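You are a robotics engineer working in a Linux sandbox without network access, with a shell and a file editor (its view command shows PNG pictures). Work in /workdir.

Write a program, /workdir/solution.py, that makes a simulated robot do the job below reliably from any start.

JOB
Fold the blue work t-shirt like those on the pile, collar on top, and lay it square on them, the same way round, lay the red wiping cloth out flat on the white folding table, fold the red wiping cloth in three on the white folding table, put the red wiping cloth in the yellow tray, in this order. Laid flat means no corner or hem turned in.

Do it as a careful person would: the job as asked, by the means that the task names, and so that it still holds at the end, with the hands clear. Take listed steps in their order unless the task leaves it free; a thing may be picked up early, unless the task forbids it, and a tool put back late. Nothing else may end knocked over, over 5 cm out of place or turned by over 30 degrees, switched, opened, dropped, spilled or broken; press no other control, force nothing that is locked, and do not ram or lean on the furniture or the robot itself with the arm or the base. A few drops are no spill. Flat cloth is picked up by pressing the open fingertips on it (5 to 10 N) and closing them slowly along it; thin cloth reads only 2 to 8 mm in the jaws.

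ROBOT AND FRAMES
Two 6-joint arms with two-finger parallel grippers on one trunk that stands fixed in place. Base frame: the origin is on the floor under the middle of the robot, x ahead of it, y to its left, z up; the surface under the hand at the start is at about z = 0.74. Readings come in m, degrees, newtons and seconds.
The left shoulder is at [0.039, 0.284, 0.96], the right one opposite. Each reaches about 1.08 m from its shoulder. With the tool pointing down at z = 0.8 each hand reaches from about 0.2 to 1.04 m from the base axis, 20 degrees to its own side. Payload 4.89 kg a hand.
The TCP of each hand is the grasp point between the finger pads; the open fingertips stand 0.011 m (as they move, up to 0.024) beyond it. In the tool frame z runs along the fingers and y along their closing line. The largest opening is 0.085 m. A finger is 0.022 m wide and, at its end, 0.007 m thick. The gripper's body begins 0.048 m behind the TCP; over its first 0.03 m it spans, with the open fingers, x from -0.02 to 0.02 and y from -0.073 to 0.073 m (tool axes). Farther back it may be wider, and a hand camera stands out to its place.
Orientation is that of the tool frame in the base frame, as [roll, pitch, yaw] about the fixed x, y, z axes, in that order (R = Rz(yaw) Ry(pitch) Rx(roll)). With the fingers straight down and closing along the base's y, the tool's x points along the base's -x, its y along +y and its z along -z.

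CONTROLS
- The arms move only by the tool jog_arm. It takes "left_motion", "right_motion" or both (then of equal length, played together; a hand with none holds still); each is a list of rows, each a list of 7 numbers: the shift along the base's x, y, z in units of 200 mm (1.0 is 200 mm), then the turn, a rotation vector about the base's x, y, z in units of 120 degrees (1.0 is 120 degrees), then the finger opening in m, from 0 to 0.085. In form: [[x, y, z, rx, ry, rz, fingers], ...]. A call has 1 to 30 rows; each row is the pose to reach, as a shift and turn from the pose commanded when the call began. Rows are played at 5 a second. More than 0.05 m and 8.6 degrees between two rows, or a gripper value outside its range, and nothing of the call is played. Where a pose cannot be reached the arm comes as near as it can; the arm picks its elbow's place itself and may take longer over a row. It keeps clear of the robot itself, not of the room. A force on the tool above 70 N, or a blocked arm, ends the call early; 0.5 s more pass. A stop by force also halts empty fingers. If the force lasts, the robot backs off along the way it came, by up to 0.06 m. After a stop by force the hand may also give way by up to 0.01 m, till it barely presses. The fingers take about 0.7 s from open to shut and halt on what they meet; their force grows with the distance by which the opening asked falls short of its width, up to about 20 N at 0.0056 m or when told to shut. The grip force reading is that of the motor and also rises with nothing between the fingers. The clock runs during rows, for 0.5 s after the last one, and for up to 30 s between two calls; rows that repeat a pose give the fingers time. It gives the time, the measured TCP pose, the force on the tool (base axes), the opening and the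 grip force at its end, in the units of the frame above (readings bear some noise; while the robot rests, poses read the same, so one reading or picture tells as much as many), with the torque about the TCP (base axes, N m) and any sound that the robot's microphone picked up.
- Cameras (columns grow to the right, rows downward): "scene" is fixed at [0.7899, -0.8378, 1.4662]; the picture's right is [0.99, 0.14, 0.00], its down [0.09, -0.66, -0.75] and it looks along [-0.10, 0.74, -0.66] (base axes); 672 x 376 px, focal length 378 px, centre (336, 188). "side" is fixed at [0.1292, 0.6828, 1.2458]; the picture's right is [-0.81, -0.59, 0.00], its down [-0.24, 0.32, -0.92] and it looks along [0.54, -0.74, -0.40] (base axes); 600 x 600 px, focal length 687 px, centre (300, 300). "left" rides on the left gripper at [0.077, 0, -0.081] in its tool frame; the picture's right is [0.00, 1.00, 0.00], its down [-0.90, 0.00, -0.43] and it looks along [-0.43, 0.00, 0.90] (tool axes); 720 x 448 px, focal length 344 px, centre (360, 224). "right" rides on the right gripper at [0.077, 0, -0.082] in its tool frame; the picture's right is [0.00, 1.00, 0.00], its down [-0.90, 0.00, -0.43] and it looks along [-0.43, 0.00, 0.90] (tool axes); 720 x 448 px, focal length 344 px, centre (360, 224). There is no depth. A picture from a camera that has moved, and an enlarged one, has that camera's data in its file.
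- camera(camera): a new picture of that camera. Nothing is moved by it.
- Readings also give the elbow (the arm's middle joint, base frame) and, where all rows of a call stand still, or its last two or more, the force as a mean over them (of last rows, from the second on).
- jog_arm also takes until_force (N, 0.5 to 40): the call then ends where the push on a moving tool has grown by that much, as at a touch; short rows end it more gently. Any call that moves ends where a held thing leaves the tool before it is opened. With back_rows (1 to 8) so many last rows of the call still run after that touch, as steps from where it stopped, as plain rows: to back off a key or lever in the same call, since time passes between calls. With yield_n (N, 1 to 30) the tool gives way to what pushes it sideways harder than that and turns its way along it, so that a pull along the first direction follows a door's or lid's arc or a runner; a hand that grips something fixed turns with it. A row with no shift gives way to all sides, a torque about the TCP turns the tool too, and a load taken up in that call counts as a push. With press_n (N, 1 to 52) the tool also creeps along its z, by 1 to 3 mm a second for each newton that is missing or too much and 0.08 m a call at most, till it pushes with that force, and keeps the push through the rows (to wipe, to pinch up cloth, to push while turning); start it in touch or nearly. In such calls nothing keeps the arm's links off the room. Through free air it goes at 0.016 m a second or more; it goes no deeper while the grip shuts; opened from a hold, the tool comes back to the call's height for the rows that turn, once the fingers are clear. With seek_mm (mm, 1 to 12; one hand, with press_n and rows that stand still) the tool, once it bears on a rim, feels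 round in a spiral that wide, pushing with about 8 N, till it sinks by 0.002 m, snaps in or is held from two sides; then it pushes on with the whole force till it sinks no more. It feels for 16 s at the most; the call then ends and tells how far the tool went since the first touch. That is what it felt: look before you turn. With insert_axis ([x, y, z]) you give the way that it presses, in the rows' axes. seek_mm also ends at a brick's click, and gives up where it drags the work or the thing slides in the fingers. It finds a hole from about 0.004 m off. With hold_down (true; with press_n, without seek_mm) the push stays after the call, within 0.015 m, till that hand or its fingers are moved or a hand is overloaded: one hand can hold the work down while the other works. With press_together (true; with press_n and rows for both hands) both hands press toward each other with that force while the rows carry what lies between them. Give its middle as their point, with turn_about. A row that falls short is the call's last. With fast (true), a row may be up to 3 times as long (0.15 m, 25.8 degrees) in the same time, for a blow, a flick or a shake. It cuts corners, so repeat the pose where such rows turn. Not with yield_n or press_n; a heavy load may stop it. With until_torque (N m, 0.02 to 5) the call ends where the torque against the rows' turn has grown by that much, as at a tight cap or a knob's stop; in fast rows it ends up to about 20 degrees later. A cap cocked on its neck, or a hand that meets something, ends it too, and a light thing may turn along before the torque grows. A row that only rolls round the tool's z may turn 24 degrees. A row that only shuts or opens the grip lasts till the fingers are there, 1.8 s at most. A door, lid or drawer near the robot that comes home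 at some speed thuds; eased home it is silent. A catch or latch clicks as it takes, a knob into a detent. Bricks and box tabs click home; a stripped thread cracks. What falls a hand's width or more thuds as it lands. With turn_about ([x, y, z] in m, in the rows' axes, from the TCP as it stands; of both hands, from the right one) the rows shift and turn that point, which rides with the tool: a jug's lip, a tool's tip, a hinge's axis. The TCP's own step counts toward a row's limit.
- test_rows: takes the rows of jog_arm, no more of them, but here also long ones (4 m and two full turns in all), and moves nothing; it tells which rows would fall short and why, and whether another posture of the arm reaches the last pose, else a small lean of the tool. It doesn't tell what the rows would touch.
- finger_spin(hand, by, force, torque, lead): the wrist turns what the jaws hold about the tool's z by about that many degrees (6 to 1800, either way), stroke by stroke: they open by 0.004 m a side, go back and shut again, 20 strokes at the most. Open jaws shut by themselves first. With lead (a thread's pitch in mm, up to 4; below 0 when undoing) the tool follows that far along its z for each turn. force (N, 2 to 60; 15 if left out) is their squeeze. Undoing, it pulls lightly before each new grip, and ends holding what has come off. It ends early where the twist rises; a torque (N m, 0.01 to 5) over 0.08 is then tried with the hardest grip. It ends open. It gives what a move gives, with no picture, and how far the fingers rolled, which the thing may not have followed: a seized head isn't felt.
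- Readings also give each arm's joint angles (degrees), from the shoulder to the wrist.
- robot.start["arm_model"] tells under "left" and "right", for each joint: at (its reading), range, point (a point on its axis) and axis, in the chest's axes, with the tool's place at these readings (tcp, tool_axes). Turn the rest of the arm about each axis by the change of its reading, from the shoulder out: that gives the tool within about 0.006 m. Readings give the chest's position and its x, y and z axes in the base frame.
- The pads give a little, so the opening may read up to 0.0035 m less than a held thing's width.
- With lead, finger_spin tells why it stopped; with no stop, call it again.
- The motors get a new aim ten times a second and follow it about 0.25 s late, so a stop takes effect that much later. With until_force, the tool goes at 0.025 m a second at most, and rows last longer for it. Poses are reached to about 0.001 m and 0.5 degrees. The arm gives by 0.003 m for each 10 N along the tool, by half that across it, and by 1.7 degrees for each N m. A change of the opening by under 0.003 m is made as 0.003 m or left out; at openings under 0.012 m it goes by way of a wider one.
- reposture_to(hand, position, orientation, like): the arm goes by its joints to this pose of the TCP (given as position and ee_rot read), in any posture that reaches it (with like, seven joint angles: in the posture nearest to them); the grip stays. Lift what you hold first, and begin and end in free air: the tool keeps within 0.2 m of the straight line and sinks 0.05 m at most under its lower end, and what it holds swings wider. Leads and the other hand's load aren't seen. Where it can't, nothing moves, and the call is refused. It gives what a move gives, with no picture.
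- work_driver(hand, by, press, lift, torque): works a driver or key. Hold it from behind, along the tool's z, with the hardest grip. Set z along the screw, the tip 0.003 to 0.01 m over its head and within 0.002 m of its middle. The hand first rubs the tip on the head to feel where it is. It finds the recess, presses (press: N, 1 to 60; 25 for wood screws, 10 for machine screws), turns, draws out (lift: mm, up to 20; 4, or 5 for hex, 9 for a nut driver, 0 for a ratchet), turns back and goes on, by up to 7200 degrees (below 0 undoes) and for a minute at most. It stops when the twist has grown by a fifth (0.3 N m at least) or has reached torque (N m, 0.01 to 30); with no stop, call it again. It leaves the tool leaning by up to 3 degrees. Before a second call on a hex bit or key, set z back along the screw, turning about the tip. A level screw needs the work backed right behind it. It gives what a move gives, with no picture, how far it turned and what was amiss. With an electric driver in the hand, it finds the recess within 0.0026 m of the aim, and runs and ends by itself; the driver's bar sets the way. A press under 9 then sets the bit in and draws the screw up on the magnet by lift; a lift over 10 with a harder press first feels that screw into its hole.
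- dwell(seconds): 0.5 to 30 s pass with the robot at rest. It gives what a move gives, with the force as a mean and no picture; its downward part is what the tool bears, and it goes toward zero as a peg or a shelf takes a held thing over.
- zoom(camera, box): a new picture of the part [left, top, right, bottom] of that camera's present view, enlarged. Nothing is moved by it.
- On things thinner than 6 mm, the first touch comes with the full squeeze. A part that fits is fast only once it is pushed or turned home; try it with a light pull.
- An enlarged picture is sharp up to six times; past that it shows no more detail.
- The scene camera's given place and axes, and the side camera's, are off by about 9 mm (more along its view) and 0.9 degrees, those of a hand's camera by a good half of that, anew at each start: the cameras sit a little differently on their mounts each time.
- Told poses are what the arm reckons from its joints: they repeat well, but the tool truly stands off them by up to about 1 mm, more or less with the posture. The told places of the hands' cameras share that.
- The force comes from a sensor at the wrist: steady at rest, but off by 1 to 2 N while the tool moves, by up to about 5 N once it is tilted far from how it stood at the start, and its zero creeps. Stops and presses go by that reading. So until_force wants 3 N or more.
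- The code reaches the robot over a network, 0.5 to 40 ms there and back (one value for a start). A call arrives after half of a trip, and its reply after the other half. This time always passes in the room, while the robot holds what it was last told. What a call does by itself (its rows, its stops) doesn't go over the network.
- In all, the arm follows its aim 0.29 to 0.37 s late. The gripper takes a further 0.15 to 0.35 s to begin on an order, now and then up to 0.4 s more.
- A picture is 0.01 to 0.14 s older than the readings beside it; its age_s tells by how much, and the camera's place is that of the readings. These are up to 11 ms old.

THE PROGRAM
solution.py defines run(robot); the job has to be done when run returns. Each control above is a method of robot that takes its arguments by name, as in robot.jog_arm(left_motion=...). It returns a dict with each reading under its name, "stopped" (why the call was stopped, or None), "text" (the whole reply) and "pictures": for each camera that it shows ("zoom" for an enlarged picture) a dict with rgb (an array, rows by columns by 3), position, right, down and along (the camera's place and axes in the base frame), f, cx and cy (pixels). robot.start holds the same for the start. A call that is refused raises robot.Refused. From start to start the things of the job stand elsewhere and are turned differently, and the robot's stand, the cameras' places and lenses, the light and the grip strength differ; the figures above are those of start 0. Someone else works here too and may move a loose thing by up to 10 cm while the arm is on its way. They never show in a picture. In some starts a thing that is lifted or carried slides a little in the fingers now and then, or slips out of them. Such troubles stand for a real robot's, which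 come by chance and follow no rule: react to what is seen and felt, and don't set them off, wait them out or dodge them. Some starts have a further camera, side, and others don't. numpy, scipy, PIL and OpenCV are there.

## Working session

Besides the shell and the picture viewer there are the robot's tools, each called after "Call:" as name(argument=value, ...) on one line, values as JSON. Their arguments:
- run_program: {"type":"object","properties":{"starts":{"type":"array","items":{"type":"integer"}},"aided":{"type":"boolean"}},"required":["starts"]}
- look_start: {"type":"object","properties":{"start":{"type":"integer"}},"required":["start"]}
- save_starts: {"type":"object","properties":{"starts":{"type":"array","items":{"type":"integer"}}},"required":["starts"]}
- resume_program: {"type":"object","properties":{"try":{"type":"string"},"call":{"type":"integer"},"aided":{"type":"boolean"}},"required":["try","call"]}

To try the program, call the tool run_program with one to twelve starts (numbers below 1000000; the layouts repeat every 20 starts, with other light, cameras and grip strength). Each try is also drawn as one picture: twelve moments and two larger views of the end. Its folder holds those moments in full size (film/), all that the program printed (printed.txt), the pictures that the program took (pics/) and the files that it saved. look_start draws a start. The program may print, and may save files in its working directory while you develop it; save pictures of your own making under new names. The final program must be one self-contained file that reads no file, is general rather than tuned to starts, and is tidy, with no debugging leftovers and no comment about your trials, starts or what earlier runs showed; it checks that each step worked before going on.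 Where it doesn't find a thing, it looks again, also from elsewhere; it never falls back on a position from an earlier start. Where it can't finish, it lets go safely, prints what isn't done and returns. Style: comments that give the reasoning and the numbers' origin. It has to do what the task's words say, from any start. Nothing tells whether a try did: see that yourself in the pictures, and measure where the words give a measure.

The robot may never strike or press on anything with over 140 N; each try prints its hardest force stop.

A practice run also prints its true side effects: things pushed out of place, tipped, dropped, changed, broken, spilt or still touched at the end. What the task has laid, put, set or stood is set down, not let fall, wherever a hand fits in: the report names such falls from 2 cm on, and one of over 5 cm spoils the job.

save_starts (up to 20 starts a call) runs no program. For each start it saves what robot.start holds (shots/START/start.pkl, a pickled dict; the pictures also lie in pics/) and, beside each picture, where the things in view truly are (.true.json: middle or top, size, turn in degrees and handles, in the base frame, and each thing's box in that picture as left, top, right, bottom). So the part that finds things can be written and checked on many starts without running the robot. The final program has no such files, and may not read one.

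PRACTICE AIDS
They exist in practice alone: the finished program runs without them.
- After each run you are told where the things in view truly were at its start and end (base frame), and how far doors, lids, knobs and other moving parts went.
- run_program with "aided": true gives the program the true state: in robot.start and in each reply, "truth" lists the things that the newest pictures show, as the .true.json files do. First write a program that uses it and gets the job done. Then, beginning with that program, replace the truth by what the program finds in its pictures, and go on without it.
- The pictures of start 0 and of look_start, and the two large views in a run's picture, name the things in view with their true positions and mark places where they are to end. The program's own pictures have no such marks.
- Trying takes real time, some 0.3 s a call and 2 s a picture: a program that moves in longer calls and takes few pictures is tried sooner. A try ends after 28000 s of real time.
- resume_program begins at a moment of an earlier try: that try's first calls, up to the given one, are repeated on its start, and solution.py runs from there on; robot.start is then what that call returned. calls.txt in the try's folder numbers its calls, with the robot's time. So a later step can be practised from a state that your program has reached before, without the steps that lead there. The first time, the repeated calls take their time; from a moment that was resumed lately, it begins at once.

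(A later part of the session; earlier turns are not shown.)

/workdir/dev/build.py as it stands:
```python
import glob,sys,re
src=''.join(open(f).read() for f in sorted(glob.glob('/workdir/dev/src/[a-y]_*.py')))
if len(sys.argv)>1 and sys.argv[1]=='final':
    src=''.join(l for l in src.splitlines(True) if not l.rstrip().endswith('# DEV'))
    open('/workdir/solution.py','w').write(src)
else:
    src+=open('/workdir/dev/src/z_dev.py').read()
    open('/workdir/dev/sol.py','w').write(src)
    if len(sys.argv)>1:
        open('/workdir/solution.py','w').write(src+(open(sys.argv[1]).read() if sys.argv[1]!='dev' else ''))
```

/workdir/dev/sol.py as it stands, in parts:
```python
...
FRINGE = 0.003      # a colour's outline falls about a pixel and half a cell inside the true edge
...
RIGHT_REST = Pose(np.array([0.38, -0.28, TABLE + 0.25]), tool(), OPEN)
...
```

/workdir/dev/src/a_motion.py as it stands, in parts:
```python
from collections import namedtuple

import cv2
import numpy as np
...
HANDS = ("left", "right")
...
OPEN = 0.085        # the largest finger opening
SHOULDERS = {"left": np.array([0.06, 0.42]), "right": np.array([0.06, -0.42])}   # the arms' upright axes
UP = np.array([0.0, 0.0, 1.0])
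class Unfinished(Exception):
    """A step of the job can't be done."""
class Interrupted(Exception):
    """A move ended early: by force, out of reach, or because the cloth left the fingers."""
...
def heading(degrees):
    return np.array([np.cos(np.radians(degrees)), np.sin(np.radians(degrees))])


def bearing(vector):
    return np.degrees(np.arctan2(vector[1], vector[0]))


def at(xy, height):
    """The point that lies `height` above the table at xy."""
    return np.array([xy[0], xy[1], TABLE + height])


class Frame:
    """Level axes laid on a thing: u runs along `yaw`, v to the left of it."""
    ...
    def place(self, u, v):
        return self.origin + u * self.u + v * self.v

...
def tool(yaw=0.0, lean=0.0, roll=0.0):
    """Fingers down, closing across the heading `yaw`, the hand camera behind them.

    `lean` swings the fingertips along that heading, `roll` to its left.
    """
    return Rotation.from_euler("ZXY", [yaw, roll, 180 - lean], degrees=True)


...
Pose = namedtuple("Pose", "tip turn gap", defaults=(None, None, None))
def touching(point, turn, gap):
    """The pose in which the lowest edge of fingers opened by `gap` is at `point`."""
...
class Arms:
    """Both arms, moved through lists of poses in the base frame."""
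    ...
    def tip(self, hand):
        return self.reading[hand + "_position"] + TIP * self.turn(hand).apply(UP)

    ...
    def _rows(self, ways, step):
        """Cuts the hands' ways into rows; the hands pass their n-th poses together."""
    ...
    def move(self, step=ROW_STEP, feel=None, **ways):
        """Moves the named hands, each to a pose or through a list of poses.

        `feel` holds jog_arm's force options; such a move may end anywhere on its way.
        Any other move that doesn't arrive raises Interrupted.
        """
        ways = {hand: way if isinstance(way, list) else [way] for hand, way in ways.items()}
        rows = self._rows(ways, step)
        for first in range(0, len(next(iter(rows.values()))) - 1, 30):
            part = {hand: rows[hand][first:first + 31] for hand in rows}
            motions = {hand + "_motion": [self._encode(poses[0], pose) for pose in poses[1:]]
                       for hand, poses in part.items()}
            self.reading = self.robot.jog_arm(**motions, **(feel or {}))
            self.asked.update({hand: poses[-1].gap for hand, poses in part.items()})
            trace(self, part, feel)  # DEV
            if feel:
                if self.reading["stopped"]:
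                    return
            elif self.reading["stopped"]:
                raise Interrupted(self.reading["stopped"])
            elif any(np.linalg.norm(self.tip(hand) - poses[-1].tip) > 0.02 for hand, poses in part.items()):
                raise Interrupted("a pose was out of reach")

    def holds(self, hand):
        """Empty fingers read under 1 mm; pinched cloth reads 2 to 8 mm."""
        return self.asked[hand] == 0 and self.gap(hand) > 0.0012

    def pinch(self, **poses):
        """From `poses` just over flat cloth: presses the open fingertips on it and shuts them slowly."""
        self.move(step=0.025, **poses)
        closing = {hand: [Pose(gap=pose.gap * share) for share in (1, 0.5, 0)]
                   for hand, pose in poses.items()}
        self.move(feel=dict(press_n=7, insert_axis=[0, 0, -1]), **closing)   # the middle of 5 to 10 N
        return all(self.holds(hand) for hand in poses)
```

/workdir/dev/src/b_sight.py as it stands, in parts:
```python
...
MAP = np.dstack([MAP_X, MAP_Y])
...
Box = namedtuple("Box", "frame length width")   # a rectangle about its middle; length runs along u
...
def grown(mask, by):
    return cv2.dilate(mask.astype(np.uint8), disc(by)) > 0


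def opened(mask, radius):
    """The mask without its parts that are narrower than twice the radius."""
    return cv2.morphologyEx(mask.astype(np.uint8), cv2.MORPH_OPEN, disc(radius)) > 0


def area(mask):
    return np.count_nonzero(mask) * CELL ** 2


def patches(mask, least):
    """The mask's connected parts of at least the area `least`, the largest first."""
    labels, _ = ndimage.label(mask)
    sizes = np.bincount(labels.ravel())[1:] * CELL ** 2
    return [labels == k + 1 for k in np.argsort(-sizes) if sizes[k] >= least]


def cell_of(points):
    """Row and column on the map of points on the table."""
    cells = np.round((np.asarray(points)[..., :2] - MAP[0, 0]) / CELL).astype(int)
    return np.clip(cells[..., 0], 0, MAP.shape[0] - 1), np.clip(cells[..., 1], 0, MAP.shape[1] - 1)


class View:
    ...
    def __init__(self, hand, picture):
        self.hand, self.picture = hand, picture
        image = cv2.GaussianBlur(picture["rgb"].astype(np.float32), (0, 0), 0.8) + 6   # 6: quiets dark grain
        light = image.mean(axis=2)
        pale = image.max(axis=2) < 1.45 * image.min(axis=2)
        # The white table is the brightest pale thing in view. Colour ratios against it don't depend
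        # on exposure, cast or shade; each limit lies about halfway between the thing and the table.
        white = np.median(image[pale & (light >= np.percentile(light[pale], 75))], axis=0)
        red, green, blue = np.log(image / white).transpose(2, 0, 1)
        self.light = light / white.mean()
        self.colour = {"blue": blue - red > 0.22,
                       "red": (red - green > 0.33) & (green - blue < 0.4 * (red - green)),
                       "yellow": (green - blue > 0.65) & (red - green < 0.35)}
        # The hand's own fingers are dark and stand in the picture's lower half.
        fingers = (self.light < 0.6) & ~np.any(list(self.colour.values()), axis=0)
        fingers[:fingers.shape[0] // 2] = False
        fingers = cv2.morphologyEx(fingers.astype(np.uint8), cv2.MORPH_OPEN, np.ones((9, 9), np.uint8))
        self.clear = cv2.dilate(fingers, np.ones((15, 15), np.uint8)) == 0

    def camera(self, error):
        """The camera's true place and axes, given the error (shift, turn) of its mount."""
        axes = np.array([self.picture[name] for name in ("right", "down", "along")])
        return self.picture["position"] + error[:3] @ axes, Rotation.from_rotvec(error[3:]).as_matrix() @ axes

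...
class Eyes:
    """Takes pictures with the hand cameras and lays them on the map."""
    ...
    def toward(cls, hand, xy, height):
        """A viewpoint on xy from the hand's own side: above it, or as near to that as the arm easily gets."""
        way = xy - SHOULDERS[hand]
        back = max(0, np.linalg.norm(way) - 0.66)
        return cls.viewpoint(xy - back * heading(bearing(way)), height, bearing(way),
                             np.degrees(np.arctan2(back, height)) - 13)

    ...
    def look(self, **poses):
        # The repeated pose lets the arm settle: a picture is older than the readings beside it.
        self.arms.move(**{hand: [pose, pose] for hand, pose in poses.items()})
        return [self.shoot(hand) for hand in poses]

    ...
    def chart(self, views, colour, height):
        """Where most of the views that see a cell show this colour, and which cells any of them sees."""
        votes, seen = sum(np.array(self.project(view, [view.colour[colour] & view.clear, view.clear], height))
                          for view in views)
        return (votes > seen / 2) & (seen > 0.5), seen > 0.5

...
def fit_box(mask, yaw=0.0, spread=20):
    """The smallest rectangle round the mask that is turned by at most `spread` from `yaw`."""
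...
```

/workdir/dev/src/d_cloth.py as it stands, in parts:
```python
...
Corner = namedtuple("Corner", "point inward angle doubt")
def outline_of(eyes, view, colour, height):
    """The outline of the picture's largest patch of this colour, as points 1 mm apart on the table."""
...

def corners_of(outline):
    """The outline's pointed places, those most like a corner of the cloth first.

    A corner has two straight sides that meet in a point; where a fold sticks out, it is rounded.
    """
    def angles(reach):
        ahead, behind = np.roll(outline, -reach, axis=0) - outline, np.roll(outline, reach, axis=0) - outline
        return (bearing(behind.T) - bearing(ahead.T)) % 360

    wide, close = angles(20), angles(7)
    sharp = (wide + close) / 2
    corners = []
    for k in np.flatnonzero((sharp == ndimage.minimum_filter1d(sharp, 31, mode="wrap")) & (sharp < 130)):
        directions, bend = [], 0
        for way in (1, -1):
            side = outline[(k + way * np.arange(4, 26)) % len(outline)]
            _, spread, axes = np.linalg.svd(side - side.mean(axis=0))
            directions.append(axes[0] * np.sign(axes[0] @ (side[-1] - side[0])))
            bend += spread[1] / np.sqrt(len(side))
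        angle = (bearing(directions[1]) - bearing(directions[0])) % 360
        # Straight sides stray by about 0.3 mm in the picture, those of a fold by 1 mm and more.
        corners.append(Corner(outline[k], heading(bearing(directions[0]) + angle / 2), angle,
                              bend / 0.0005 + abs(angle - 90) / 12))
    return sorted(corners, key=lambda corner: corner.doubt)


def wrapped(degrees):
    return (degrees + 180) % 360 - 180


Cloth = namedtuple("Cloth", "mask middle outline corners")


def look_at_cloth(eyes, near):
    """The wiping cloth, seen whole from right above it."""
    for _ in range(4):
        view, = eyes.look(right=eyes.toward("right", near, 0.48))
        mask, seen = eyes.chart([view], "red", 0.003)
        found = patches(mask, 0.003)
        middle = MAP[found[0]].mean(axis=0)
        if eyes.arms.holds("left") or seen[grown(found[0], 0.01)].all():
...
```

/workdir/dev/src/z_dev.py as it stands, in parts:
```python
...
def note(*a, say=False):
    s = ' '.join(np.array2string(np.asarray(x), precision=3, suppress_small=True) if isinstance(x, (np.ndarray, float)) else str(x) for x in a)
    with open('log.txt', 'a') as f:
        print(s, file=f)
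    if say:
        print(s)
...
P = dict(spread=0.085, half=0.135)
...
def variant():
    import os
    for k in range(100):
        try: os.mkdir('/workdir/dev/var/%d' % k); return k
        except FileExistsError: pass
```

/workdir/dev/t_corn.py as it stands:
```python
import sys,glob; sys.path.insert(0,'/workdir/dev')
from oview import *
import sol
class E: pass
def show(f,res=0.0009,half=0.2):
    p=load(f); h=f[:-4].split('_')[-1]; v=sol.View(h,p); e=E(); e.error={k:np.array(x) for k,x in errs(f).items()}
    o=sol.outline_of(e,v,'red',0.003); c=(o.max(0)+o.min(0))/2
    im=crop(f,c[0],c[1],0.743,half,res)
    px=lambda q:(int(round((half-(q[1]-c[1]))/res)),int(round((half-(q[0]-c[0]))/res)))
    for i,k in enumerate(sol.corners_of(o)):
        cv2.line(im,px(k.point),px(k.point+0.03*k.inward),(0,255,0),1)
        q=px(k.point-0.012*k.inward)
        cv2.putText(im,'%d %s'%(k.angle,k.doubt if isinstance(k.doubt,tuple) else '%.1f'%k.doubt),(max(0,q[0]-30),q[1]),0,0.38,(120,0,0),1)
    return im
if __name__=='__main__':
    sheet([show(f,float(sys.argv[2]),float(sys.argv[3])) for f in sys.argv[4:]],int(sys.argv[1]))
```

View /workdir/dev/m.png

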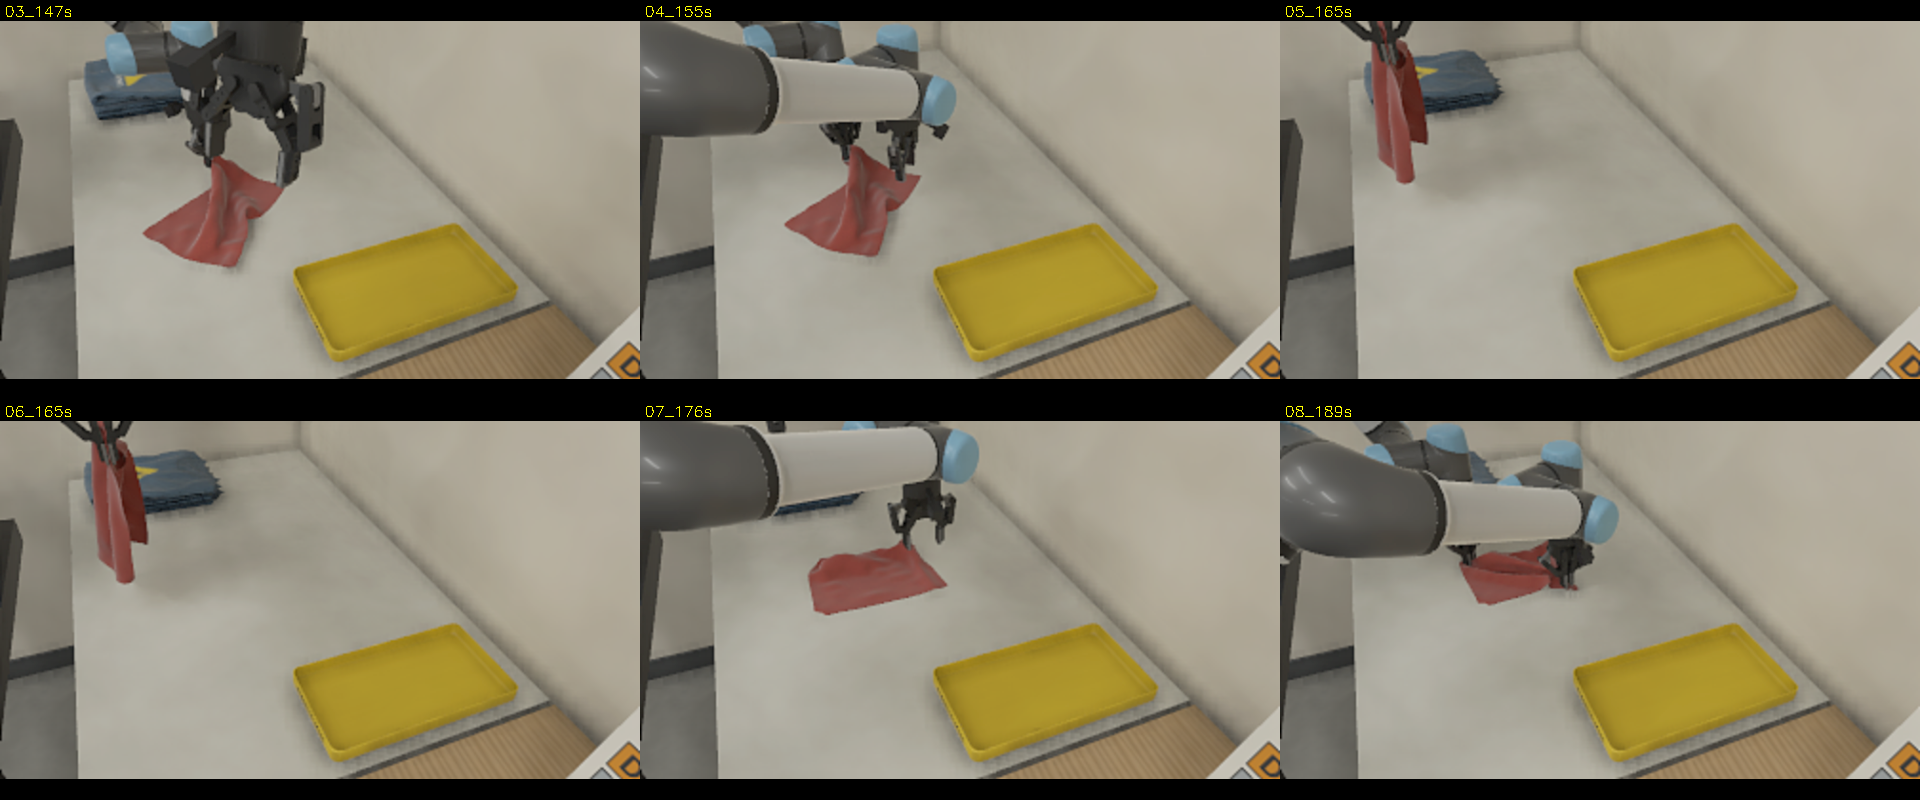

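```bash
cd /workdir/dev; python3 - <<'E'
s=open('src/a_motion.py').read()
s=s.replace('''def at(xy, height):''','''def wrapped(degrees):
    return (degrees + 180) % 360 - 180


def at(xy, height):''')
s=s.replace('''        rows = self._rows(ways, step)
''','''        longest = max(map(len, ways.values()))
        rows = self._rows({hand: way + [Pose()] * (longest - len(way)) for hand, way in ways.items()}, step)
''')
open('src/a_motion.py','w').write(s)
s=open('src/d_cloth.py').read()
i=s.index("def corners_of(outline):")
s=s[:i]+'''def corners_of(outline):
    """The outline's pointed places, those most like a corner of the cloth first.

    A corner has two straight sides at a right angle; where a fold sticks out, it is rounded.
    The sides are tried close to the point and, for a corner whose very tip is turned in, farther off.
    """
    corners = []
    for near, far in ((4, 26), (22, 60)):   # mm along the outline
        reach = (near + far) // 2
        sharp = (bearing((np.roll(outline, reach, axis=0) - outline).T)
                 - bearing((np.roll(outline, -reach, axis=0) - outline).T)) % 360
        for k in np.flatnonzero((sharp == ndimage.minimum_filter1d(sharp, 31, mode="wrap")) & (sharp < 135)):
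            middles, directions, bend = [], [], 0
            for way in (1, -1):
                side = outline[(k + way * np.arange(near, far)) % len(outline)]
                middles.append(side.mean(axis=0))
                _, spread, axes = np.linalg.svd(side - middles[-1])
                directions.append(axes[0] * np.sign(axes[0] @ (side[-1] - side[0])))
                bend += spread[1] / np.sqrt(len(side))
            angle = (bearing(directions[1]) - bearing(directions[0])) % 360
            apex = middles[0] + directions[0] * np.linalg.lstsq(np.transpose(directions), middles[1] - middles[0])[0][0]
            missing = np.linalg.norm(apex - outline[k])
            # Straight sides stray by about 0.3 mm in the picture, those of a fold by 1 mm and more.
            doubt = bend / 0.0005 + abs(angle - 90) / 12 + max(missing - 0.003, 0) / 0.008
            corners.append(Corner(outline[k], heading(bearing(directions[0]) + angle / 2), angle, doubt))
    corners.sort(key=lambda corner: corner.doubt)
    return [corner for k, corner in enumerate(corners)
            if all(np.linalg.norm(corner.point - better.point) > 0.025 for better in corners[:k])]


def hem_toward(corner, point):
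    """Which hem of the corner runs toward the point, 1 left or -1 right of `inward`, and by how many degrees it misses."""
    off = wrapped(bearing(point - corner.point) - bearing(corner.inward))
    return np.sign(off), abs(abs(off) - 45)


def best_hem(corners):
    """The two clean corners, the left one first, that one hem joins; None if there are none."""
    pairs = []
    for left, right in combinations(sorted(corners, key=lambda corner: -corner.point[1]), 2):
        (way, miss), (back, miss_back) = hem_toward(left, right.point), hem_toward(right, left.point)
        if way != back and np.linalg.norm(left.point - right.point) > 0.16 and max(miss, miss_back) < 25:
            pairs.append((left.doubt + right.doubt + (miss + miss_back) / 12, left, right))
    note('pairs', *['%.1f' % p[0] for p in pairs], say=True)  # DEV
    doubt, *pair = min(pairs, key=lambda pair: pair[0], default=(np.inf,))
    return pair if doubt < 7 else None


Cloth = namedtuple("Cloth", "mask middle box corners")


def look_at_cloth(eyes, near):
    """The wiping cloth, seen whole from right above it."""
    for _ in range(4):
        view, = eyes.look(right=eyes.toward("right", near, 0.48))
        mask, seen = eyes.chart([view], "red", 0.003)
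        found = patches(mask, 0.003)
        middle = MAP[found[0]].mean(axis=0)
        if eyes.arms.holds("left") or seen[grown(found[0], 0.01)].all():
            outline = outline_of(eyes, view, "red", 0.003)
            tray = grown(opened(eyes.chart([view], "yellow", 0.02)[0], 0.01), 0.035)
            corners = [corner for corner in corners_of(outline) if not tray[cell_of(corner.point)]]
            box = fit_box(found[0], 0, 45)
            note('cloth', middle, 'area %.4f' % area(found[0]), 'box', box.frame.yaw, box.length, box.width, 'fill', area(found[0]) / box.length / box.width, 'corners', *['%d/%.1f' % (c.angle, c.doubt) for c in corners[:5]], say=True)  # DEV
            return Cloth(found[0], middle, box, corners)
        near = middle
    raise Unfinished("the wiping cloth can't be seen")


NIP = 0.06


def rest(hand, spot):
    """A pose beside the work at `spot`, out of the other hand's way and view."""
    side = 1 if hand == "left" else -1
    return Pose(at([0.5, spot[1] + 0.34 * side], 0.25), tool(-45 * side), OPEN)


def corner_grip(corner, hem):
    """The pose that pinches a corner across one of its hems: 1 is the hem to the left of `inward`."""
    along = Frame(corner.point, bearing(corner.inward) + 45 * hem)
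    return touching(at(along.place(P['side'], -hem * (NIP / 2 + P['in'])), 0.007), tool(along.yaw), NIP)


def from_above(hand, grip):
    """The way down to a grip; it passes the wrist's middle turn, so that the wrist doesn't wind up."""
    side = 1 if hand == "left" else -1
    return [Pose(grip.tip + 0.15 * UP, tool(-60 * side), grip.gap), grip._replace(tip=grip.tip + 0.03 * UP)]


def let_go(arms, hands, ahead):
    """Opens the fingers while they go on `ahead` by half their opening, which unrolls the pinch."""
    onward = np.r_[NIP / 2 * ahead, 0]
    arms.move(step=0.012, **{hand: [Pose(arms.tip(hand) + onward, gap=NIP), Pose(), Pose()] for hand in hands})
    arms.move(**{hand: [Pose(arms.tip(hand) + 0.02 * UP), Pose(arms.tip(hand) + 0.1 * UP)] for hand in hands})


def draw_out(arms, eyes, corner, spot, hang):
    """Draws the cloth out by one corner, so that a second one trails beside it, and takes that too."""
    grip = corner_grip(corner, 1)
    arms.move(left=from_above("left", grip), right=rest("right", np.minimum(spot, corner.point)))
    if not arms.pinch(left=grip):
        raise Interrupted("the pinch is empty")
    goal = spot + [0, 0.14]
    if hang:
        way = [Pose(grip.tip + 0.15 * UP), Pose(at(goal - [0, 0.36], 0.3), tool(-45)), Pose(at(goal - [0, 0.08], 0.04))]
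    else:
        way = [Pose(grip.tip + np.r_[-0.03 * corner.inward, 0.04]), Pose(at(goal - [0, 0.02], 0.04), tool(-45))]
    arms.move(left=way + [Pose(at(goal, 0.04), tool(0, 0, -25) * tool().inv() * tool(-45))])
    cloth = look_at_cloth(eyes, goal - [0, 0.2])
    others = [other for other in cloth.corners if np.linalg.norm(other.point - goal) > 0.13]
    second = min(others, key=lambda other: other.doubt + hem_toward(other, goal)[1] / 12)
    body = hem_toward(second, goal)[0]
    grip = corner_grip(second, body)
    arms.move(right=from_above("right", grip))
    if not arms.pinch(right=grip):
        raise Interrupted("the pinch is empty")
    return body, tool(-90 if body < 0 else 0)


def take_hem(arms, left, right):
    body = hem_toward(right, left.point)[0]
    grips = {"left": corner_grip(left, -body), "right": corner_grip(right, body)}
    arms.move(**{hand: from_above(hand, grip) for hand, grip in grips.items()})
    if not arms.pinch(**grips):
        raise Interrupted("the pinch is empty")
    return body, tool(-90)


def lay_out(arms, spot, body, left_turn):
    """Lifts the cloth by the two corners held, stretches the hem between them and lays it out round `spot`."""
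    apart = np.linalg.norm((arms.tip("left") - arms.tip("right"))[:2])
    turns = {"left": left_turn, "right": tool(90)}

    def station(ahead, up, apart):
        # High up and far out, the hands reach only if they point forward.
        forward = Rotation.from_euler("y", -80 * up * (body > 0), degrees=True)
        return {hand: Pose(at(spot + [body * ahead, side * apart / 2], up), forward * turns[hand])
                for hand, side in zip(HANDS, (1, -1))}

    def follow(*stations, **options):
        arms.move(**{hand: [poses[hand] for poses in stations] for hand in HANDS}, **options)

    follow({hand: Pose(arms.tip(hand) + 0.1 * UP) for hand in HANDS}, station(0.17, 0.31, apart))
    follow(station(0.17, 0.31, 0.5), feel=dict(until_force=P['stretch']))
    apart = arms.tip("left")[1] - arms.tip("right")[1] - 0.008
    note('apart', apart, 'body', body, say=True)  # DEV
    follow(station(0.17, 0.3, apart), station(0.15, 0.23, apart), station(-0.13, 0.025, apart), station(-0.16, 0.008, apart), step=0.04)
    let_go(arms, HANDS, np.array([-body, 0]))
    arms.move(left=rest("left", spot))


def is_flat(cloth):
    box = cloth.box
    ends = [box.frame.place(u * box.length / 2, v * box.width / 2) for u in (1, -1) for v in (1, -1)]
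    return area(cloth.mask) > 0.95 * box.length * box.width and all(
        any(corner.doubt < 2.5 and np.linalg.norm(corner.point - end) < 0.015 for corner in cloth.corners) for end in ends)


def flatten_cloth(arms, eyes, near, spot):
    for attempt in range(P.get('tries', 4)):
        cloth = look_at_cloth(eyes, near)
        if is_flat(cloth):
            return cloth
        pair = best_hem(cloth.corners) if attempt else None
        lay_out(arms, spot, *(take_hem(arms, *pair) if pair else draw_out(arms, eyes, cloth.corners[0], spot, attempt > 0 or P['hang'])))
        near = spot
    return look_at_cloth(eyes, near)
'''
open('src/d_cloth.py','w').write(s)
s=open('src/a_motion.py').read()
s=s.replace("from collections import namedtuple\n","from collections import namedtuple\nfrom itertools import combinations\n")
open('src/a_motion.py','w').write(s)
E
cat >> src/z_dev.py <<'E'
def load_errors(eyes, run=None):
    import glob, os
    start = os.getcwd().split('_')[-1]
    for d in sorted(glob.glob('/workdir/runs/*_%s' % start), reverse=True):
        try:
            e = eval([l for l in open(d + '/log.txt') if l.startswith('errors')][-1][7:])
            eyes.error = {h: np.array(x) for h, x in e.items()}; return
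        except Exception: pass
    print('no calibration')
def shove(arms):
    t = [t for t in arms.robot.start['truth'] if t['name'] == 'blue work t-shirt'][0]['centre']
    tx, ty = t[0] - 0.013, t[1] + 0.002
    g = touching(at((tx, ty), 0.006), tool(-45), 0.06)
    arms.move(left=from_above('left', g), right=RIGHT_REST); arms.pinch(left=g)
    x = min(tx + 0.2, 0.82)
    arms.move(left=[Pose(at((tx, ty + 0.1), 0.42), tool(0, 30)), Pose(at((x, ty + 0.4), 0.42), tool(0, 40)), Pose(at((x, ty + 0.4), 0.1), tool(0, 10)), Pose(gap=OPEN), Pose(), Pose(), Pose(at((0.55, ty + 0.3), 0.25), tool())])
    return tx, ty
def guarded(f):
    def run(robot):
        arms = Arms(robot); eyes = Eyes(arms)
        try: f(arms, eyes)
        except Exception as e:
            import traceback; print(' | '.join('%s:%d' % (x.name, x.lineno) for x in traceback.extract_tb(e.__traceback__)[1:]), repr(e))
        note('errors', repr({h: list(map(float, e.round(5))) for h, e in eyes.error.items()}))
    return run
E
cat > e3.py <<'E'
@guarded
def run(arms, eyes):
    P.update(stretch=4, side=0.02, tries=3); P['in']=0.01
    P['hang']=variant()==1; print('hang',P['hang'])
    load_errors(eyes)
    tx,ty=shove(arms)
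    spot = np.array([max(0.53,tx-0.115), np.clip(0,ty-0.15,ty+0.05)])
    flatten_cloth(arms, eyes, np.array([tx-0.12, ty-0.37]), spot)
E
rm -rf var/*; python3 build.py e3.py; python3 -c "import numpy; print(numpy.__version__)"; python3 t_corn.py 4 0.0011 0.24 $(ls /workdir/runs/018_start3/pics/*right.png | tail -n 4)
```

```text
2.3.5
```

Call:
run_program(starts=[8,9,14], aided=true)

```text
start 8: the program ran to its end; ended at 22 s after 13 calls; force stops 0; side effects: none; picture: runs/019_start8/film.png
truly, at the start (base frame, m): blue work t-shirt middle [0.618, 0.06, 0.742], its own corners (two of the hem, then the upper outer ends) [[0.251, 0.309, 0.742], [0.251, -0.189, 0.742], [0.801, -0.302, 0.741], [0.8, 0.422, 0.741]], the middle of its top edge [0.931, 0.06, 0.742], 100% lying open; red wiping cloth middle [0.482, -0.31, 0.757], its own corners [[0.422, -0.255, 0.741], [0.376, -0.346, 0.741], [0.614, -0.357, 0.773], [0.478, -0.2, 0.741]], 33% lying open; white folding table top [0.605, 0.063, 0.74], turned 90.0 degrees; wiper tray top [0.755, -0.445, 0.744], turned -90.0 degrees; yellow tray middle [0.755, -0.445, 0.755], turned -90.0 degrees
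truly, at the end (base frame, m): blue work t-shirt middle [0.815, 0.462, 0.78], its own corners (two of the hem, then the upper outer ends) [[0.716, 0.498, 0.742], [0.803, 0.513, 0.742], [0.864, 0.449, 0.741], [0.792, 0.605, 0.741]], the middle of its top edge [0.897, 0.487, 0.746], 14% lying open; red wiping cloth middle [0.482, -0.31, 0.757], its own corners [[0.422, -0.255, 0.741], [0.376, -0.346, 0.741], [0.614, -0.357, 0.773], [0.478, -0.2, 0.741]], 33% lying open; white folding table top [0.605, 0.063, 0.74], turned 90.0 degrees; wiper tray top [0.755, -0.445, 0.744], turned -90.0 degrees; folded blue t-shirt middle [0.445, 0.474, 0.769], turned -86.0 degrees; folded blue t-shirt middle [0.45, 0.481, 0.75], turned -89.0 degrees
hang False
run:875 | flatten_cloth:805 | look_at_cloth:710 Unfinished("the wiping cloth can't be seen")

start 9: the program ran to its end; ended at 92 s after 41 calls; force stops 0; side effects: none; picture: runs/019_start9/film.png
truly, at the start (base frame, m): blue work t-shirt middle [0.568, 0.11, 0.742], its own corners (two of the hem, then the upper outer ends) [[0.201, 0.359, 0.742], [0.201, -0.139, 0.742], [0.75, -0.252, 0.741], [0.75, 0.472, 0.741]], the middle of its top edge [0.882, 0.11, 0.742], 100% lying open; red wiping cloth middle [0.433, -0.26, 0.756], its own corners [[0.372, -0.206, 0.741], [0.326, -0.296, 0.741], [0.564, -0.299, 0.741], [0.429, -0.152, 0.741]], 34% lying open; white folding table top [0.555, 0.112, 0.74], turned 90.0 degrees; wiper tray top [0.762, -0.474, 0.744], turned 5.0 degrees; yellow tray middle [0.762, -0.474, 0.755], turned 5.0 degrees; green lead middle [0.421, -0.66, 0.743]
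truly, at the end (base frame, m): blue work t-shirt middle [0.758, 0.507, 0.786], its own corners (two of the hem, then the upper outer ends) [[0.725, 0.486, 0.741], [0.773, 0.606, 0.742], [0.805, 0.497, 0.741], [0.765, 0.649, 0.741]], the middle of its top edge [0.84, 0.529, 0.753], 12% lying open; red wiping cloth middle [0.432, 0.002, 0.742], its own corners [[0.318, -0.145, 0.755], [0.561, -0.138, 0.741], [0.556, 0.153, 0.746], [0.3, 0.127, 0.741]], 94% lying open; white folding table top [0.555, 0.112, 0.74], turned 90.0 degrees; wiper tray top [0.762, -0.474, 0.744], turned 5.0 degrees; folded blue t-shirt middle [0.394, 0.531, 0.769], turned -89.0 degrees; folded blue t-shirt middle [0.399, 0.538, 0.75], turned -91.0 degrees
hang False
cloth [ 0.44  -0.261] area 0.0250 box 39. 0.193 0.192 fill 0.677 corners 85/1.1 98/1.2 117/2.9 84/3.0 94/3.7
cloth [0.523 0.001] area 0.0338 box 16.75 0.168 0.256 fill 0.789 corners 88/0.6 83/2.3 75/4.0 50/4.3 71/8.6
apart 0.249 body -1.
cloth [ 0.639 -0.012] area 0.0499 box 17.5 0.218 0.291 fill 0.787 corners 89/0.7 91/0.8 78/2.3 101/2.3
pairs 2.0
apart 0.248 body 1.
run:875 | flatten_cloth:805 | look_at_cloth:710 Unfinished("the wiping cloth can't be seen")

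start 14: the program ran to its end; ended at 133 s after 49 calls; force stops 0; side effects: none; picture: runs/019_start14/film.png
truly, at the start (base frame, m): blue work t-shirt middle [0.718, 0.16, 0.742], its own corners (two of the hem, then the upper outer ends) [[0.351, 0.409, 0.742], [0.351, -0.089, 0.742], [0.901, -0.202, 0.741], [0.9, 0.522, 0.741]], the middle of its top edge [1.031, 0.16, 0.742], 100% lying open; red wiping cloth middle [0.583, -0.209, 0.756], its own corners [[0.522, -0.156, 0.741], [0.476, -0.246, 0.741], [0.714, -0.249, 0.741], [0.579, -0.102, 0.741]], 34% lying open; white folding table top [0.705, 0.163, 0.74], turned 90.0 degrees; wiper tray top [0.883, -0.418, 0.744], turned 87.0 degrees; yellow tray middle [0.883, -0.418, 0.755], turned 87.0 degrees; green lead middle [0.571, -0.61, 0.743]; green plug middle [0.461, -0.578, 0.747], turned 90.0 degrees; folded blue t-shirt middle [0.555, 0.613, 0.769], turned -89.0 degrees
truly, at the end (base frame, m): blue work t-shirt middle [0.818, 0.563, 0.786], its own corners (two of the hem, then the upper outer ends) [[0.797, 0.536, 0.741], [0.849, 0.602, 0.741], [0.85, 0.589, 0.744], [0.792, 0.679, 0.741]], the middle of its top edge [0.894, 0.541, 0.742], 12% lying open; red wiping cloth middle [0.664, -0.021, 0.745], its own corners [[0.534, -0.143, 0.741], [0.513, 0.081, 0.741], [0.734, 0.108, 0.741], [0.775, -0.068, 0.741]], 72% lying open; white folding table top [0.705, 0.163, 0.74], turned 90.0 degrees; wiper tray top [0.883, -0.418, 0.744], turned 87.0 degrees; folded blue t-shirt middle [0.555, 0.613, 0.769], turned -89.0 degrees; folded blue t-shirt middle [0.56, 0.619, 0.75], turned -92.0 degrees
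hang True
cloth [ 0.59  -0.212] area 0.0250 box 38.75 0.194 0.192 fill 0.673 corners 86/1.2 99/1.3 88/2.0 117/3.0 95/4.2
cloth [0.618 0.001] area 0.0270 box -2.75 0.132 0.301 fill 0.679 corners 103/1.6 43/4.1 132/5.0 131/5.3 136/8.0
apart 0.295 body 1.
cloth [0.474 0.009] area 0.0434 box 2. 0.19 0.358 fill 0.64 corners 89/1.0 98/1.4 99/1.4 93/2.2 112/3.1
pairs 4.4 9.7 2.7
apart 0.253 body -1.
cloth [0.655 0.021] area 0.0656 box -4.25 0.236 0.3 fill 0.925 corners 91/0.4 87/0.9 92/0.9 94/1.0
pairs 1.8 2.1 1.8 2.0
apart 0.17 body -1.
cloth [ 0.649 -0.011] area 0.0560 box 7.5 0.263 0.236 fill 0.902 corners 90/0.6 93/0.8 84/1.6 77/2.7
```

```bash
cd /workdir; ls runs/019_start*/pics/*right.png | tr '\n' ' '; python3 dev/t_corn.py 5 0.0012 0.22 $(ls $PWD/runs/019_start9/pics/*right.png | sed -n '3,5p') $(ls $PWD/runs/019_start14/pics/*right.png | tail -n 4); python3 - <<'E'
import cv2,glob,numpy as np
m=cv2.imread('/workdir/dev/m.png')
for k,f in enumerate([sorted(glob.glob('/workdir/runs/019_start8/pics/*right.png'))[-1],sorted(glob.glob('/workdir/runs/019_start9/pics/*right.png'))[-1]]):
    a=cv2.resize(cv2.imread(f),(540,336)); m[-336:,m.shape[1]-545*(k+1):m.shape[1]-545*(k+1)+540]=a
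cv2.imwrite('/workdir/dev/m.png',m)
E
```

```text
runs/019_start14/pics/000_right.png runs/019_start14/pics/009_right.png runs/019_start14/pics/019_right.png runs/019_start14/pics/034_right.png runs/019_start14/pics/036_right.png runs/019_start14/pics/051_right.png runs/019_start14/pics/066_right.png runs/019_start8/pics/000_right.png runs/019_start8/pics/009_right.png runs/019_start8/pics/012_right.png runs/019_start8/pics/014_right.png runs/019_start8/pics/016_right.png runs/019_start9/pics/000_right.png runs/019_start9/pics/009_right.png runs/019_start9/pics/017_right.png runs/019_start9/pics/032_right.png runs/019_start9/pics/047_right.png runs/019_start9/pics/049_right.png runs/019_start9/pics/052_right.png runs/019_start9/pics/054_right.png 
```

View /workdir/dev/m.png

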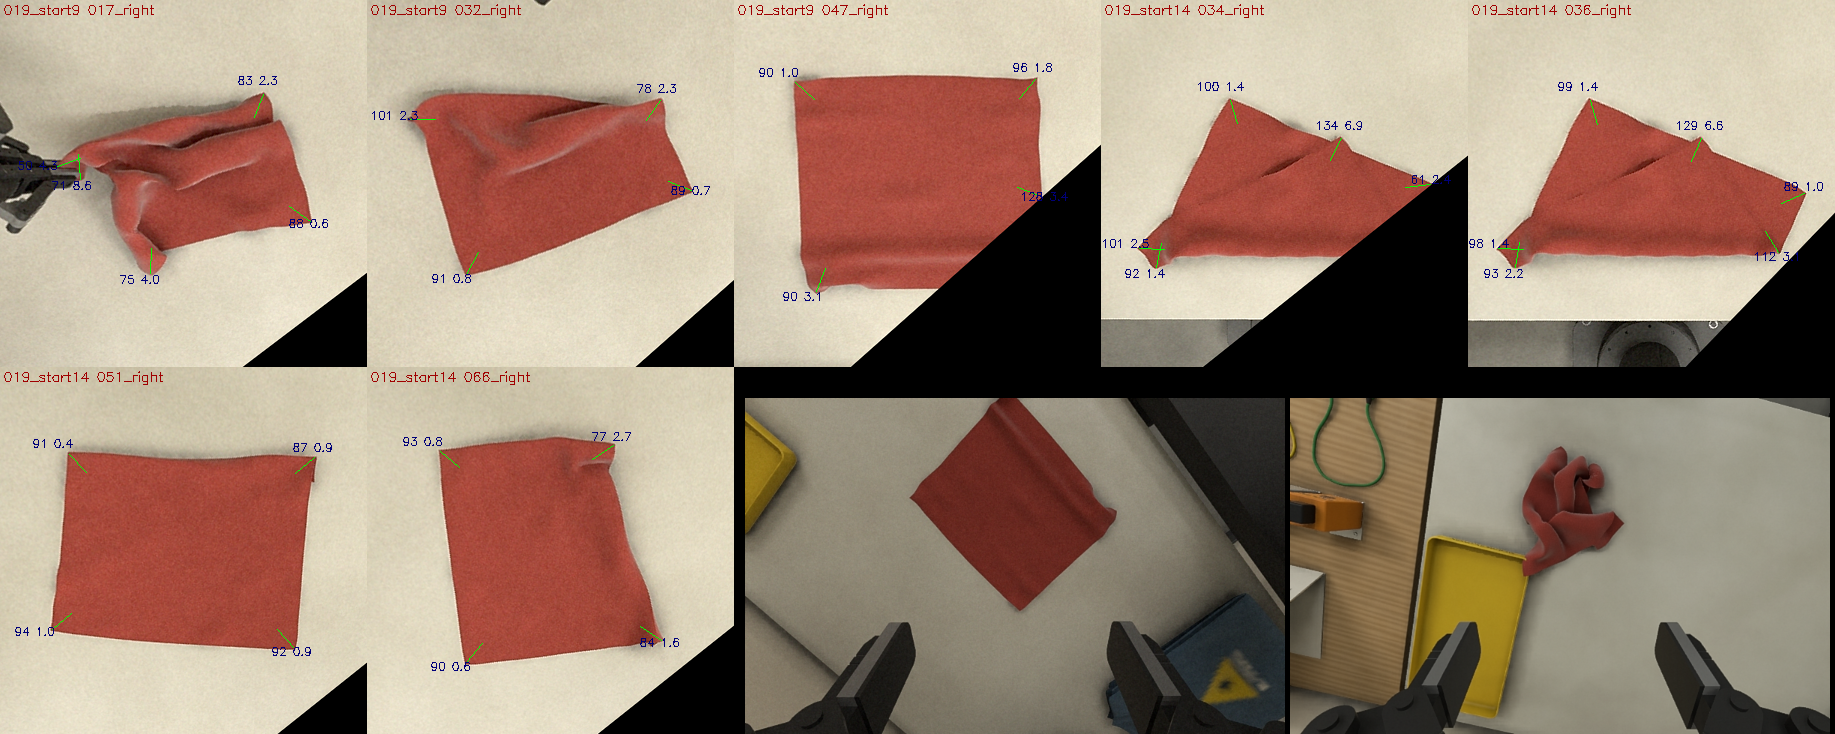

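```bash
cd /workdir/dev; python3 - <<'E'
s=open('src/b_sight.py').read()
s=s.replace("- 0.66)","- 0.61)").replace("np.degrees(np.arctan2(back, height)) - 13)","np.degrees(np.arctan2(back, height)) - 14)")
s=s.replace('''        # The hand's own fingers are dark and stand in the picture's lower half.''','''        # The hand's own fingers are dark and rise from the picture's lower edge, by a third of it.''')
s=s.replace("fingers[:fingers.shape[0] // 2] = False","fingers[:int(0.6 * len(fingers))] = False")
open('src/b_sight.py','w').write(s)
s=open('src/d_cloth.py').read()
s=s.replace('near, 0.48))','near, 0.54))')
s=s.replace('''def best_hem(corners):
    """The two clean corners, the left one first, that one hem joins; None if there are none."""''','''def best_hem(corners, near):
    """The two clean corners, the left one first, that one hem joins; None if there are none.

    A fold along a hem looks like a hem, so long ones are preferred, and those `near` where a true one was laid.
    """''')
i=s.index("        if way != back and"); j=s.index("Cloth = namedtuple")
s=s[:i]+'''        length = np.linalg.norm(left.point - right.point)
        doubt = left.doubt + right.doubt + (miss + miss_back) / 12
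        if way != back and length > 0.16 and max(miss, miss_back) < 25 and doubt < 7:
            away = np.linalg.norm((left.point + right.point) / 2 - near)
            pairs.append((doubt + away / 0.1 - length / 0.04, (left, right)))
    return min(pairs, key=lambda pair: pair[0])[1] if pairs else None


'''+s[j:]
i=s.index("def let_go("); j=s.index("def draw_out")
s=s[:i]+'''def let_go(arms, hands):
    arms.move(**{hand: [Pose(gap=NIP)] * 4 + [Pose(arms.tip(hand) + 0.02 * UP), Pose(arms.tip(hand) + 0.1 * UP)]
                 for hand in hands})


'''+s[j:]
s=s.replace('''station(-0.13, 0.025, apart), station(-0.16, 0.008, apart), step=0.04)
    let_go(arms, HANDS, np.array([-body, 0]))
    arms.move(left=rest("left", spot))
''','''station(-0.13, 0.04, apart), station(-0.16, 0.035, apart),
           station(-0.16 + P['back'], P['low'], apart), step=0.04)
    let_go(arms, HANDS)
    arms.move(left=rest("left", spot))
    return spot + [0.08 * body, 0]


def smooth_out(arms, left, right, spot):
    """Slides the cloth along by fingertips laid on one hem, which draws out what is turned under behind."""
    body = hem_toward(right, left.point)[0]
    hem = Frame((left.point + right.point) / 2, bearing(left.point - right.point) - 90)
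    half = np.linalg.norm(left.point - right.point) / 2 - 0.055
    grips = {hand: touching(at(hem.place(0.02 * body, side * half), 0.006), tool(hem.yaw), 0.07)
             for hand, side in zip(HANDS, (1, -1))}
    arms.move(**{hand: from_above(hand, grip) for hand, grip in grips.items()})
    arms.move(step=0.025, **grips)
    arms.move(feel=dict(press_n=4), **{hand: [Pose()] * 2 for hand in HANDS})
    arms.move(step=0.02, feel=dict(press_n=4), **{hand: Pose(arms.tip(hand) - np.r_[0.1 * body * hem.u, 0]) for hand in HANDS})
    arms.move(**{hand: [Pose(arms.tip(hand) + 0.02 * UP), Pose(arms.tip(hand) + 0.1 * UP)] for hand in HANDS})
    arms.move(left=rest("left", spot))
''')
i=s.index("def is_flat")
s=s[:i]+'''def is_flat(cloth):
    box = cloth.box
    ends = [box.frame.place(u * box.length / 2, v * box.width / 2) for u in (1, -1) for v in (1, -1)]
    return abs(box.length - box.width) < 0.012 and area(cloth.mask) > 0.95 * box.length * box.width and all(
        any(corner.doubt < 2 and np.linalg.norm(corner.point - end) < 0.015 for corner in cloth.corners) for end in ends)


def flatten_cloth(arms, eyes, near, spot):
    free, smoothed = None, True
    for attempt in range(P.get('tries', 4)):
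        cloth = look_at_cloth(eyes, near)
        if is_flat(cloth):
            return cloth
        pair = best_hem(cloth.corners, free) if attempt else None
        near = spot
        if pair and not smoothed and area(cloth.mask) > 0.85 * cloth.box.length * cloth.box.width:
            note('smooth', say=True)  # DEV
            smooth_out(arms, *pair, spot)
            smoothed = True
        else:
            hold = take_hem(arms, *pair) if pair else draw_out(arms, eyes, cloth.corners[0], spot, attempt > 0 or P['hang'])
            free, smoothed = lay_out(arms, spot, *hold), False
            near = spot - [0.04 * hold[0], 0]
    raise Unfinished("the wiping cloth doesn't lie flat")


def fold_across(arms, box, line, way, spot):
    """Pinches the cloth at both sides on the line u = `line` and takes the hands through the (u, height) of `way`."""
    frame, half = box.frame, box.width / 2 - P['inset']
    grips = {hand: touching(at(frame.place(line, side * half), 0.008), tool(frame.yaw - 90 * side), NIP)
             for hand, side in zip(HANDS, (1, -1))}
    arms.move(**{hand: from_above(hand, grip) for hand, grip in grips.items()})
    if not arms.pinch(**grips):
        raise Interrupted("the pinch is empty")
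    arms.move(step=0.03, **{hand: [Pose(at(frame.place(u, side * (half + 0.002)), up)) for u, up in way]
                            for hand, side in zip(HANDS, (1, -1))})
    arms.move(**{hand: [Pose(gap=0.04)] * 3 + [Pose(arms.tip(hand) + 0.02 * UP), Pose(arms.tip(hand) + 0.1 * UP)] for hand in HANDS})
    arms.move(left=rest("left", spot))


def fold_in_three(arms, eyes, cloth, spot):
    box = cloth.box
    third = (box.length + 2 * FRINGE) / 3
    if P['fold'] == 'z':
        line = third / 2 + 0.005
        pivot = -third / 2 + 0.03
        fold_across(arms, box, line, [(pivot + 0.06, 0.04), (pivot, 0.075), (pivot - 0.055, 0.05), (pivot - 0.073, 0.015)], spot)
    for side in (1, -1) if P['fold'] != 'z' else ():
        edge = side * (box.length / 2 + FRINGE)
        if P['fold'] == 'tuck':
            line = edge - side * (third - 0.005)
            way = [(0.02, 0.03), (0.075, 0.09), (0.025, 0.04), (0, 0.018), (-0.015, 0.015)]
        else:
            line = edge - side * 0.028
            way = [(0.02, 0.03), (0.06, 0.06), (0.11, 0.055), (0.135, 0.035), (0.13, 0.02)]
        fold_across(arms, box, line, [(line - side * inward, up) for inward, up in way], spot)
        cloth = look_at_cloth(eyes, cloth.middle)
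        box = fit_box(cloth.mask)
    return look_at_cloth(eyes, cloth.middle) if P['fold'] == 'z' else cloth


def look_at_tray(eyes, near):
    """The tray's rim as a rectangle whose length points ahead or to the left."""
    for _ in range(4):
        view, = eyes.look(right=eyes.toward("right", near, 0.54))
        mask, seen = eyes.chart([view], "yellow", 0.03)
        found = patches(opened(ndimage.binary_fill_holes(mask), 0.015), 0.01)
        box = fit_box(found[0], 45, 90)
        if seen[grown(found[0], 0.005)].all():
            if box.length < box.width:
                box = Box(Frame(box.frame.origin, (box.frame.yaw + 135) % 180 - 45), box.width, box.length)
            note('tray', box.frame.origin, box.frame.yaw, box.length, box.width, say=True)  # DEV
            return box
        near = box.frame.origin
    raise Unfinished("the tray can't be seen")


def put_in_tray(arms, strip, tray):
    """Lifts the folded cloth by its right end and lays it along the tray, the free end first."""
    end = strip.frame.place(0, -strip.width / 2 - FRINGE + 0.03)
    grip = touching(at(end, 0.012), tool(strip.frame.yaw), NIP)
    arms.move(right=[Pose(grip.tip + 0.15 * UP, grip.turn, NIP), grip._replace(tip=grip.tip + 0.03 * UP)])
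    if not arms.pinch(right=grip):
        raise Interrupted("the pinch is empty")
    drop = strip.width - 0.05

    def station(u, up):
        # Far out, the hand reaches only if it points away from its shoulder.
        place = tray.frame.place(u, 0)
        out = place - SHOULDERS["right"]
        tilt = np.clip(250 * (np.linalg.norm(out) + 0.5 * up - 0.88), 0, 60)
        return Pose(at(place, up), Rotation.from_rotvec(tilt * np.r_[heading(bearing(out) - 90), 0], degrees=True) * tool(tray.frame.yaw - 90))

    arms.move(step=0.04, right=[Pose(at(end, 0.04)), Pose(at(end + 0.7 * drop * strip.frame.v, drop + 0.02)), Pose(at(end + 0.5 * drop * strip.frame.v, drop + 0.08)),
                                station(drop / 2 + 0.02, drop + 0.08), Pose(), Pose()])
    arms.robot.camera(camera='scene')  # DEV
    arms.move(step=0.03, right=[station(drop / 2 + 0.015, drop), station(drop / 2 - 0.02, drop - 0.04), station(-drop / 2 + 0.03, 0.045),
                                station(-drop / 2 + 0.005, 0.035), station(-drop / 2 + 0.01, 0.018)])
    arms.move(right=[Pose(gap=0.045)] * 3 + [Pose(arms.tip("right") + 0.02 * UP), Pose(arms.tip("right") + 0.1 * UP)])
'''
open('src/d_cloth.py','w').write(s)
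E
cat > e3.py <<'E'
@guarded
def run(arms, eyes):
    P.update(stretch=4, side=0.02, tries=6, hang=False, back=0.005, low=0.01, inset=0.04); P['in']=-0.003
    P.update([dict(fold='z'),dict(fold='tuck'),dict(fold='over')][variant()%3]); print(P['fold'])
    load_errors(eyes)
    tx,ty=shove(arms)
    spot = np.array([max(0.55,tx-0.115), np.clip(0,ty-0.15,ty+0.05)])
    cloth = flatten_cloth(arms, eyes, np.array([tx-0.12, ty-0.37]), spot)
    note('FLAT', arms.reading['clock'])
    cloth = fold_in_three(arms, eyes, cloth, spot)
    tray = look_at_tray(eyes, np.array([tx+0.16, ty-0.53]))
    put_in_tray(arms, fit_box(cloth.mask), tray)
    look_at_cloth(eyes, tray.frame.origin)
E
rm -rf var/*; python3 build.py e3.py
```

```text
(no output)
```

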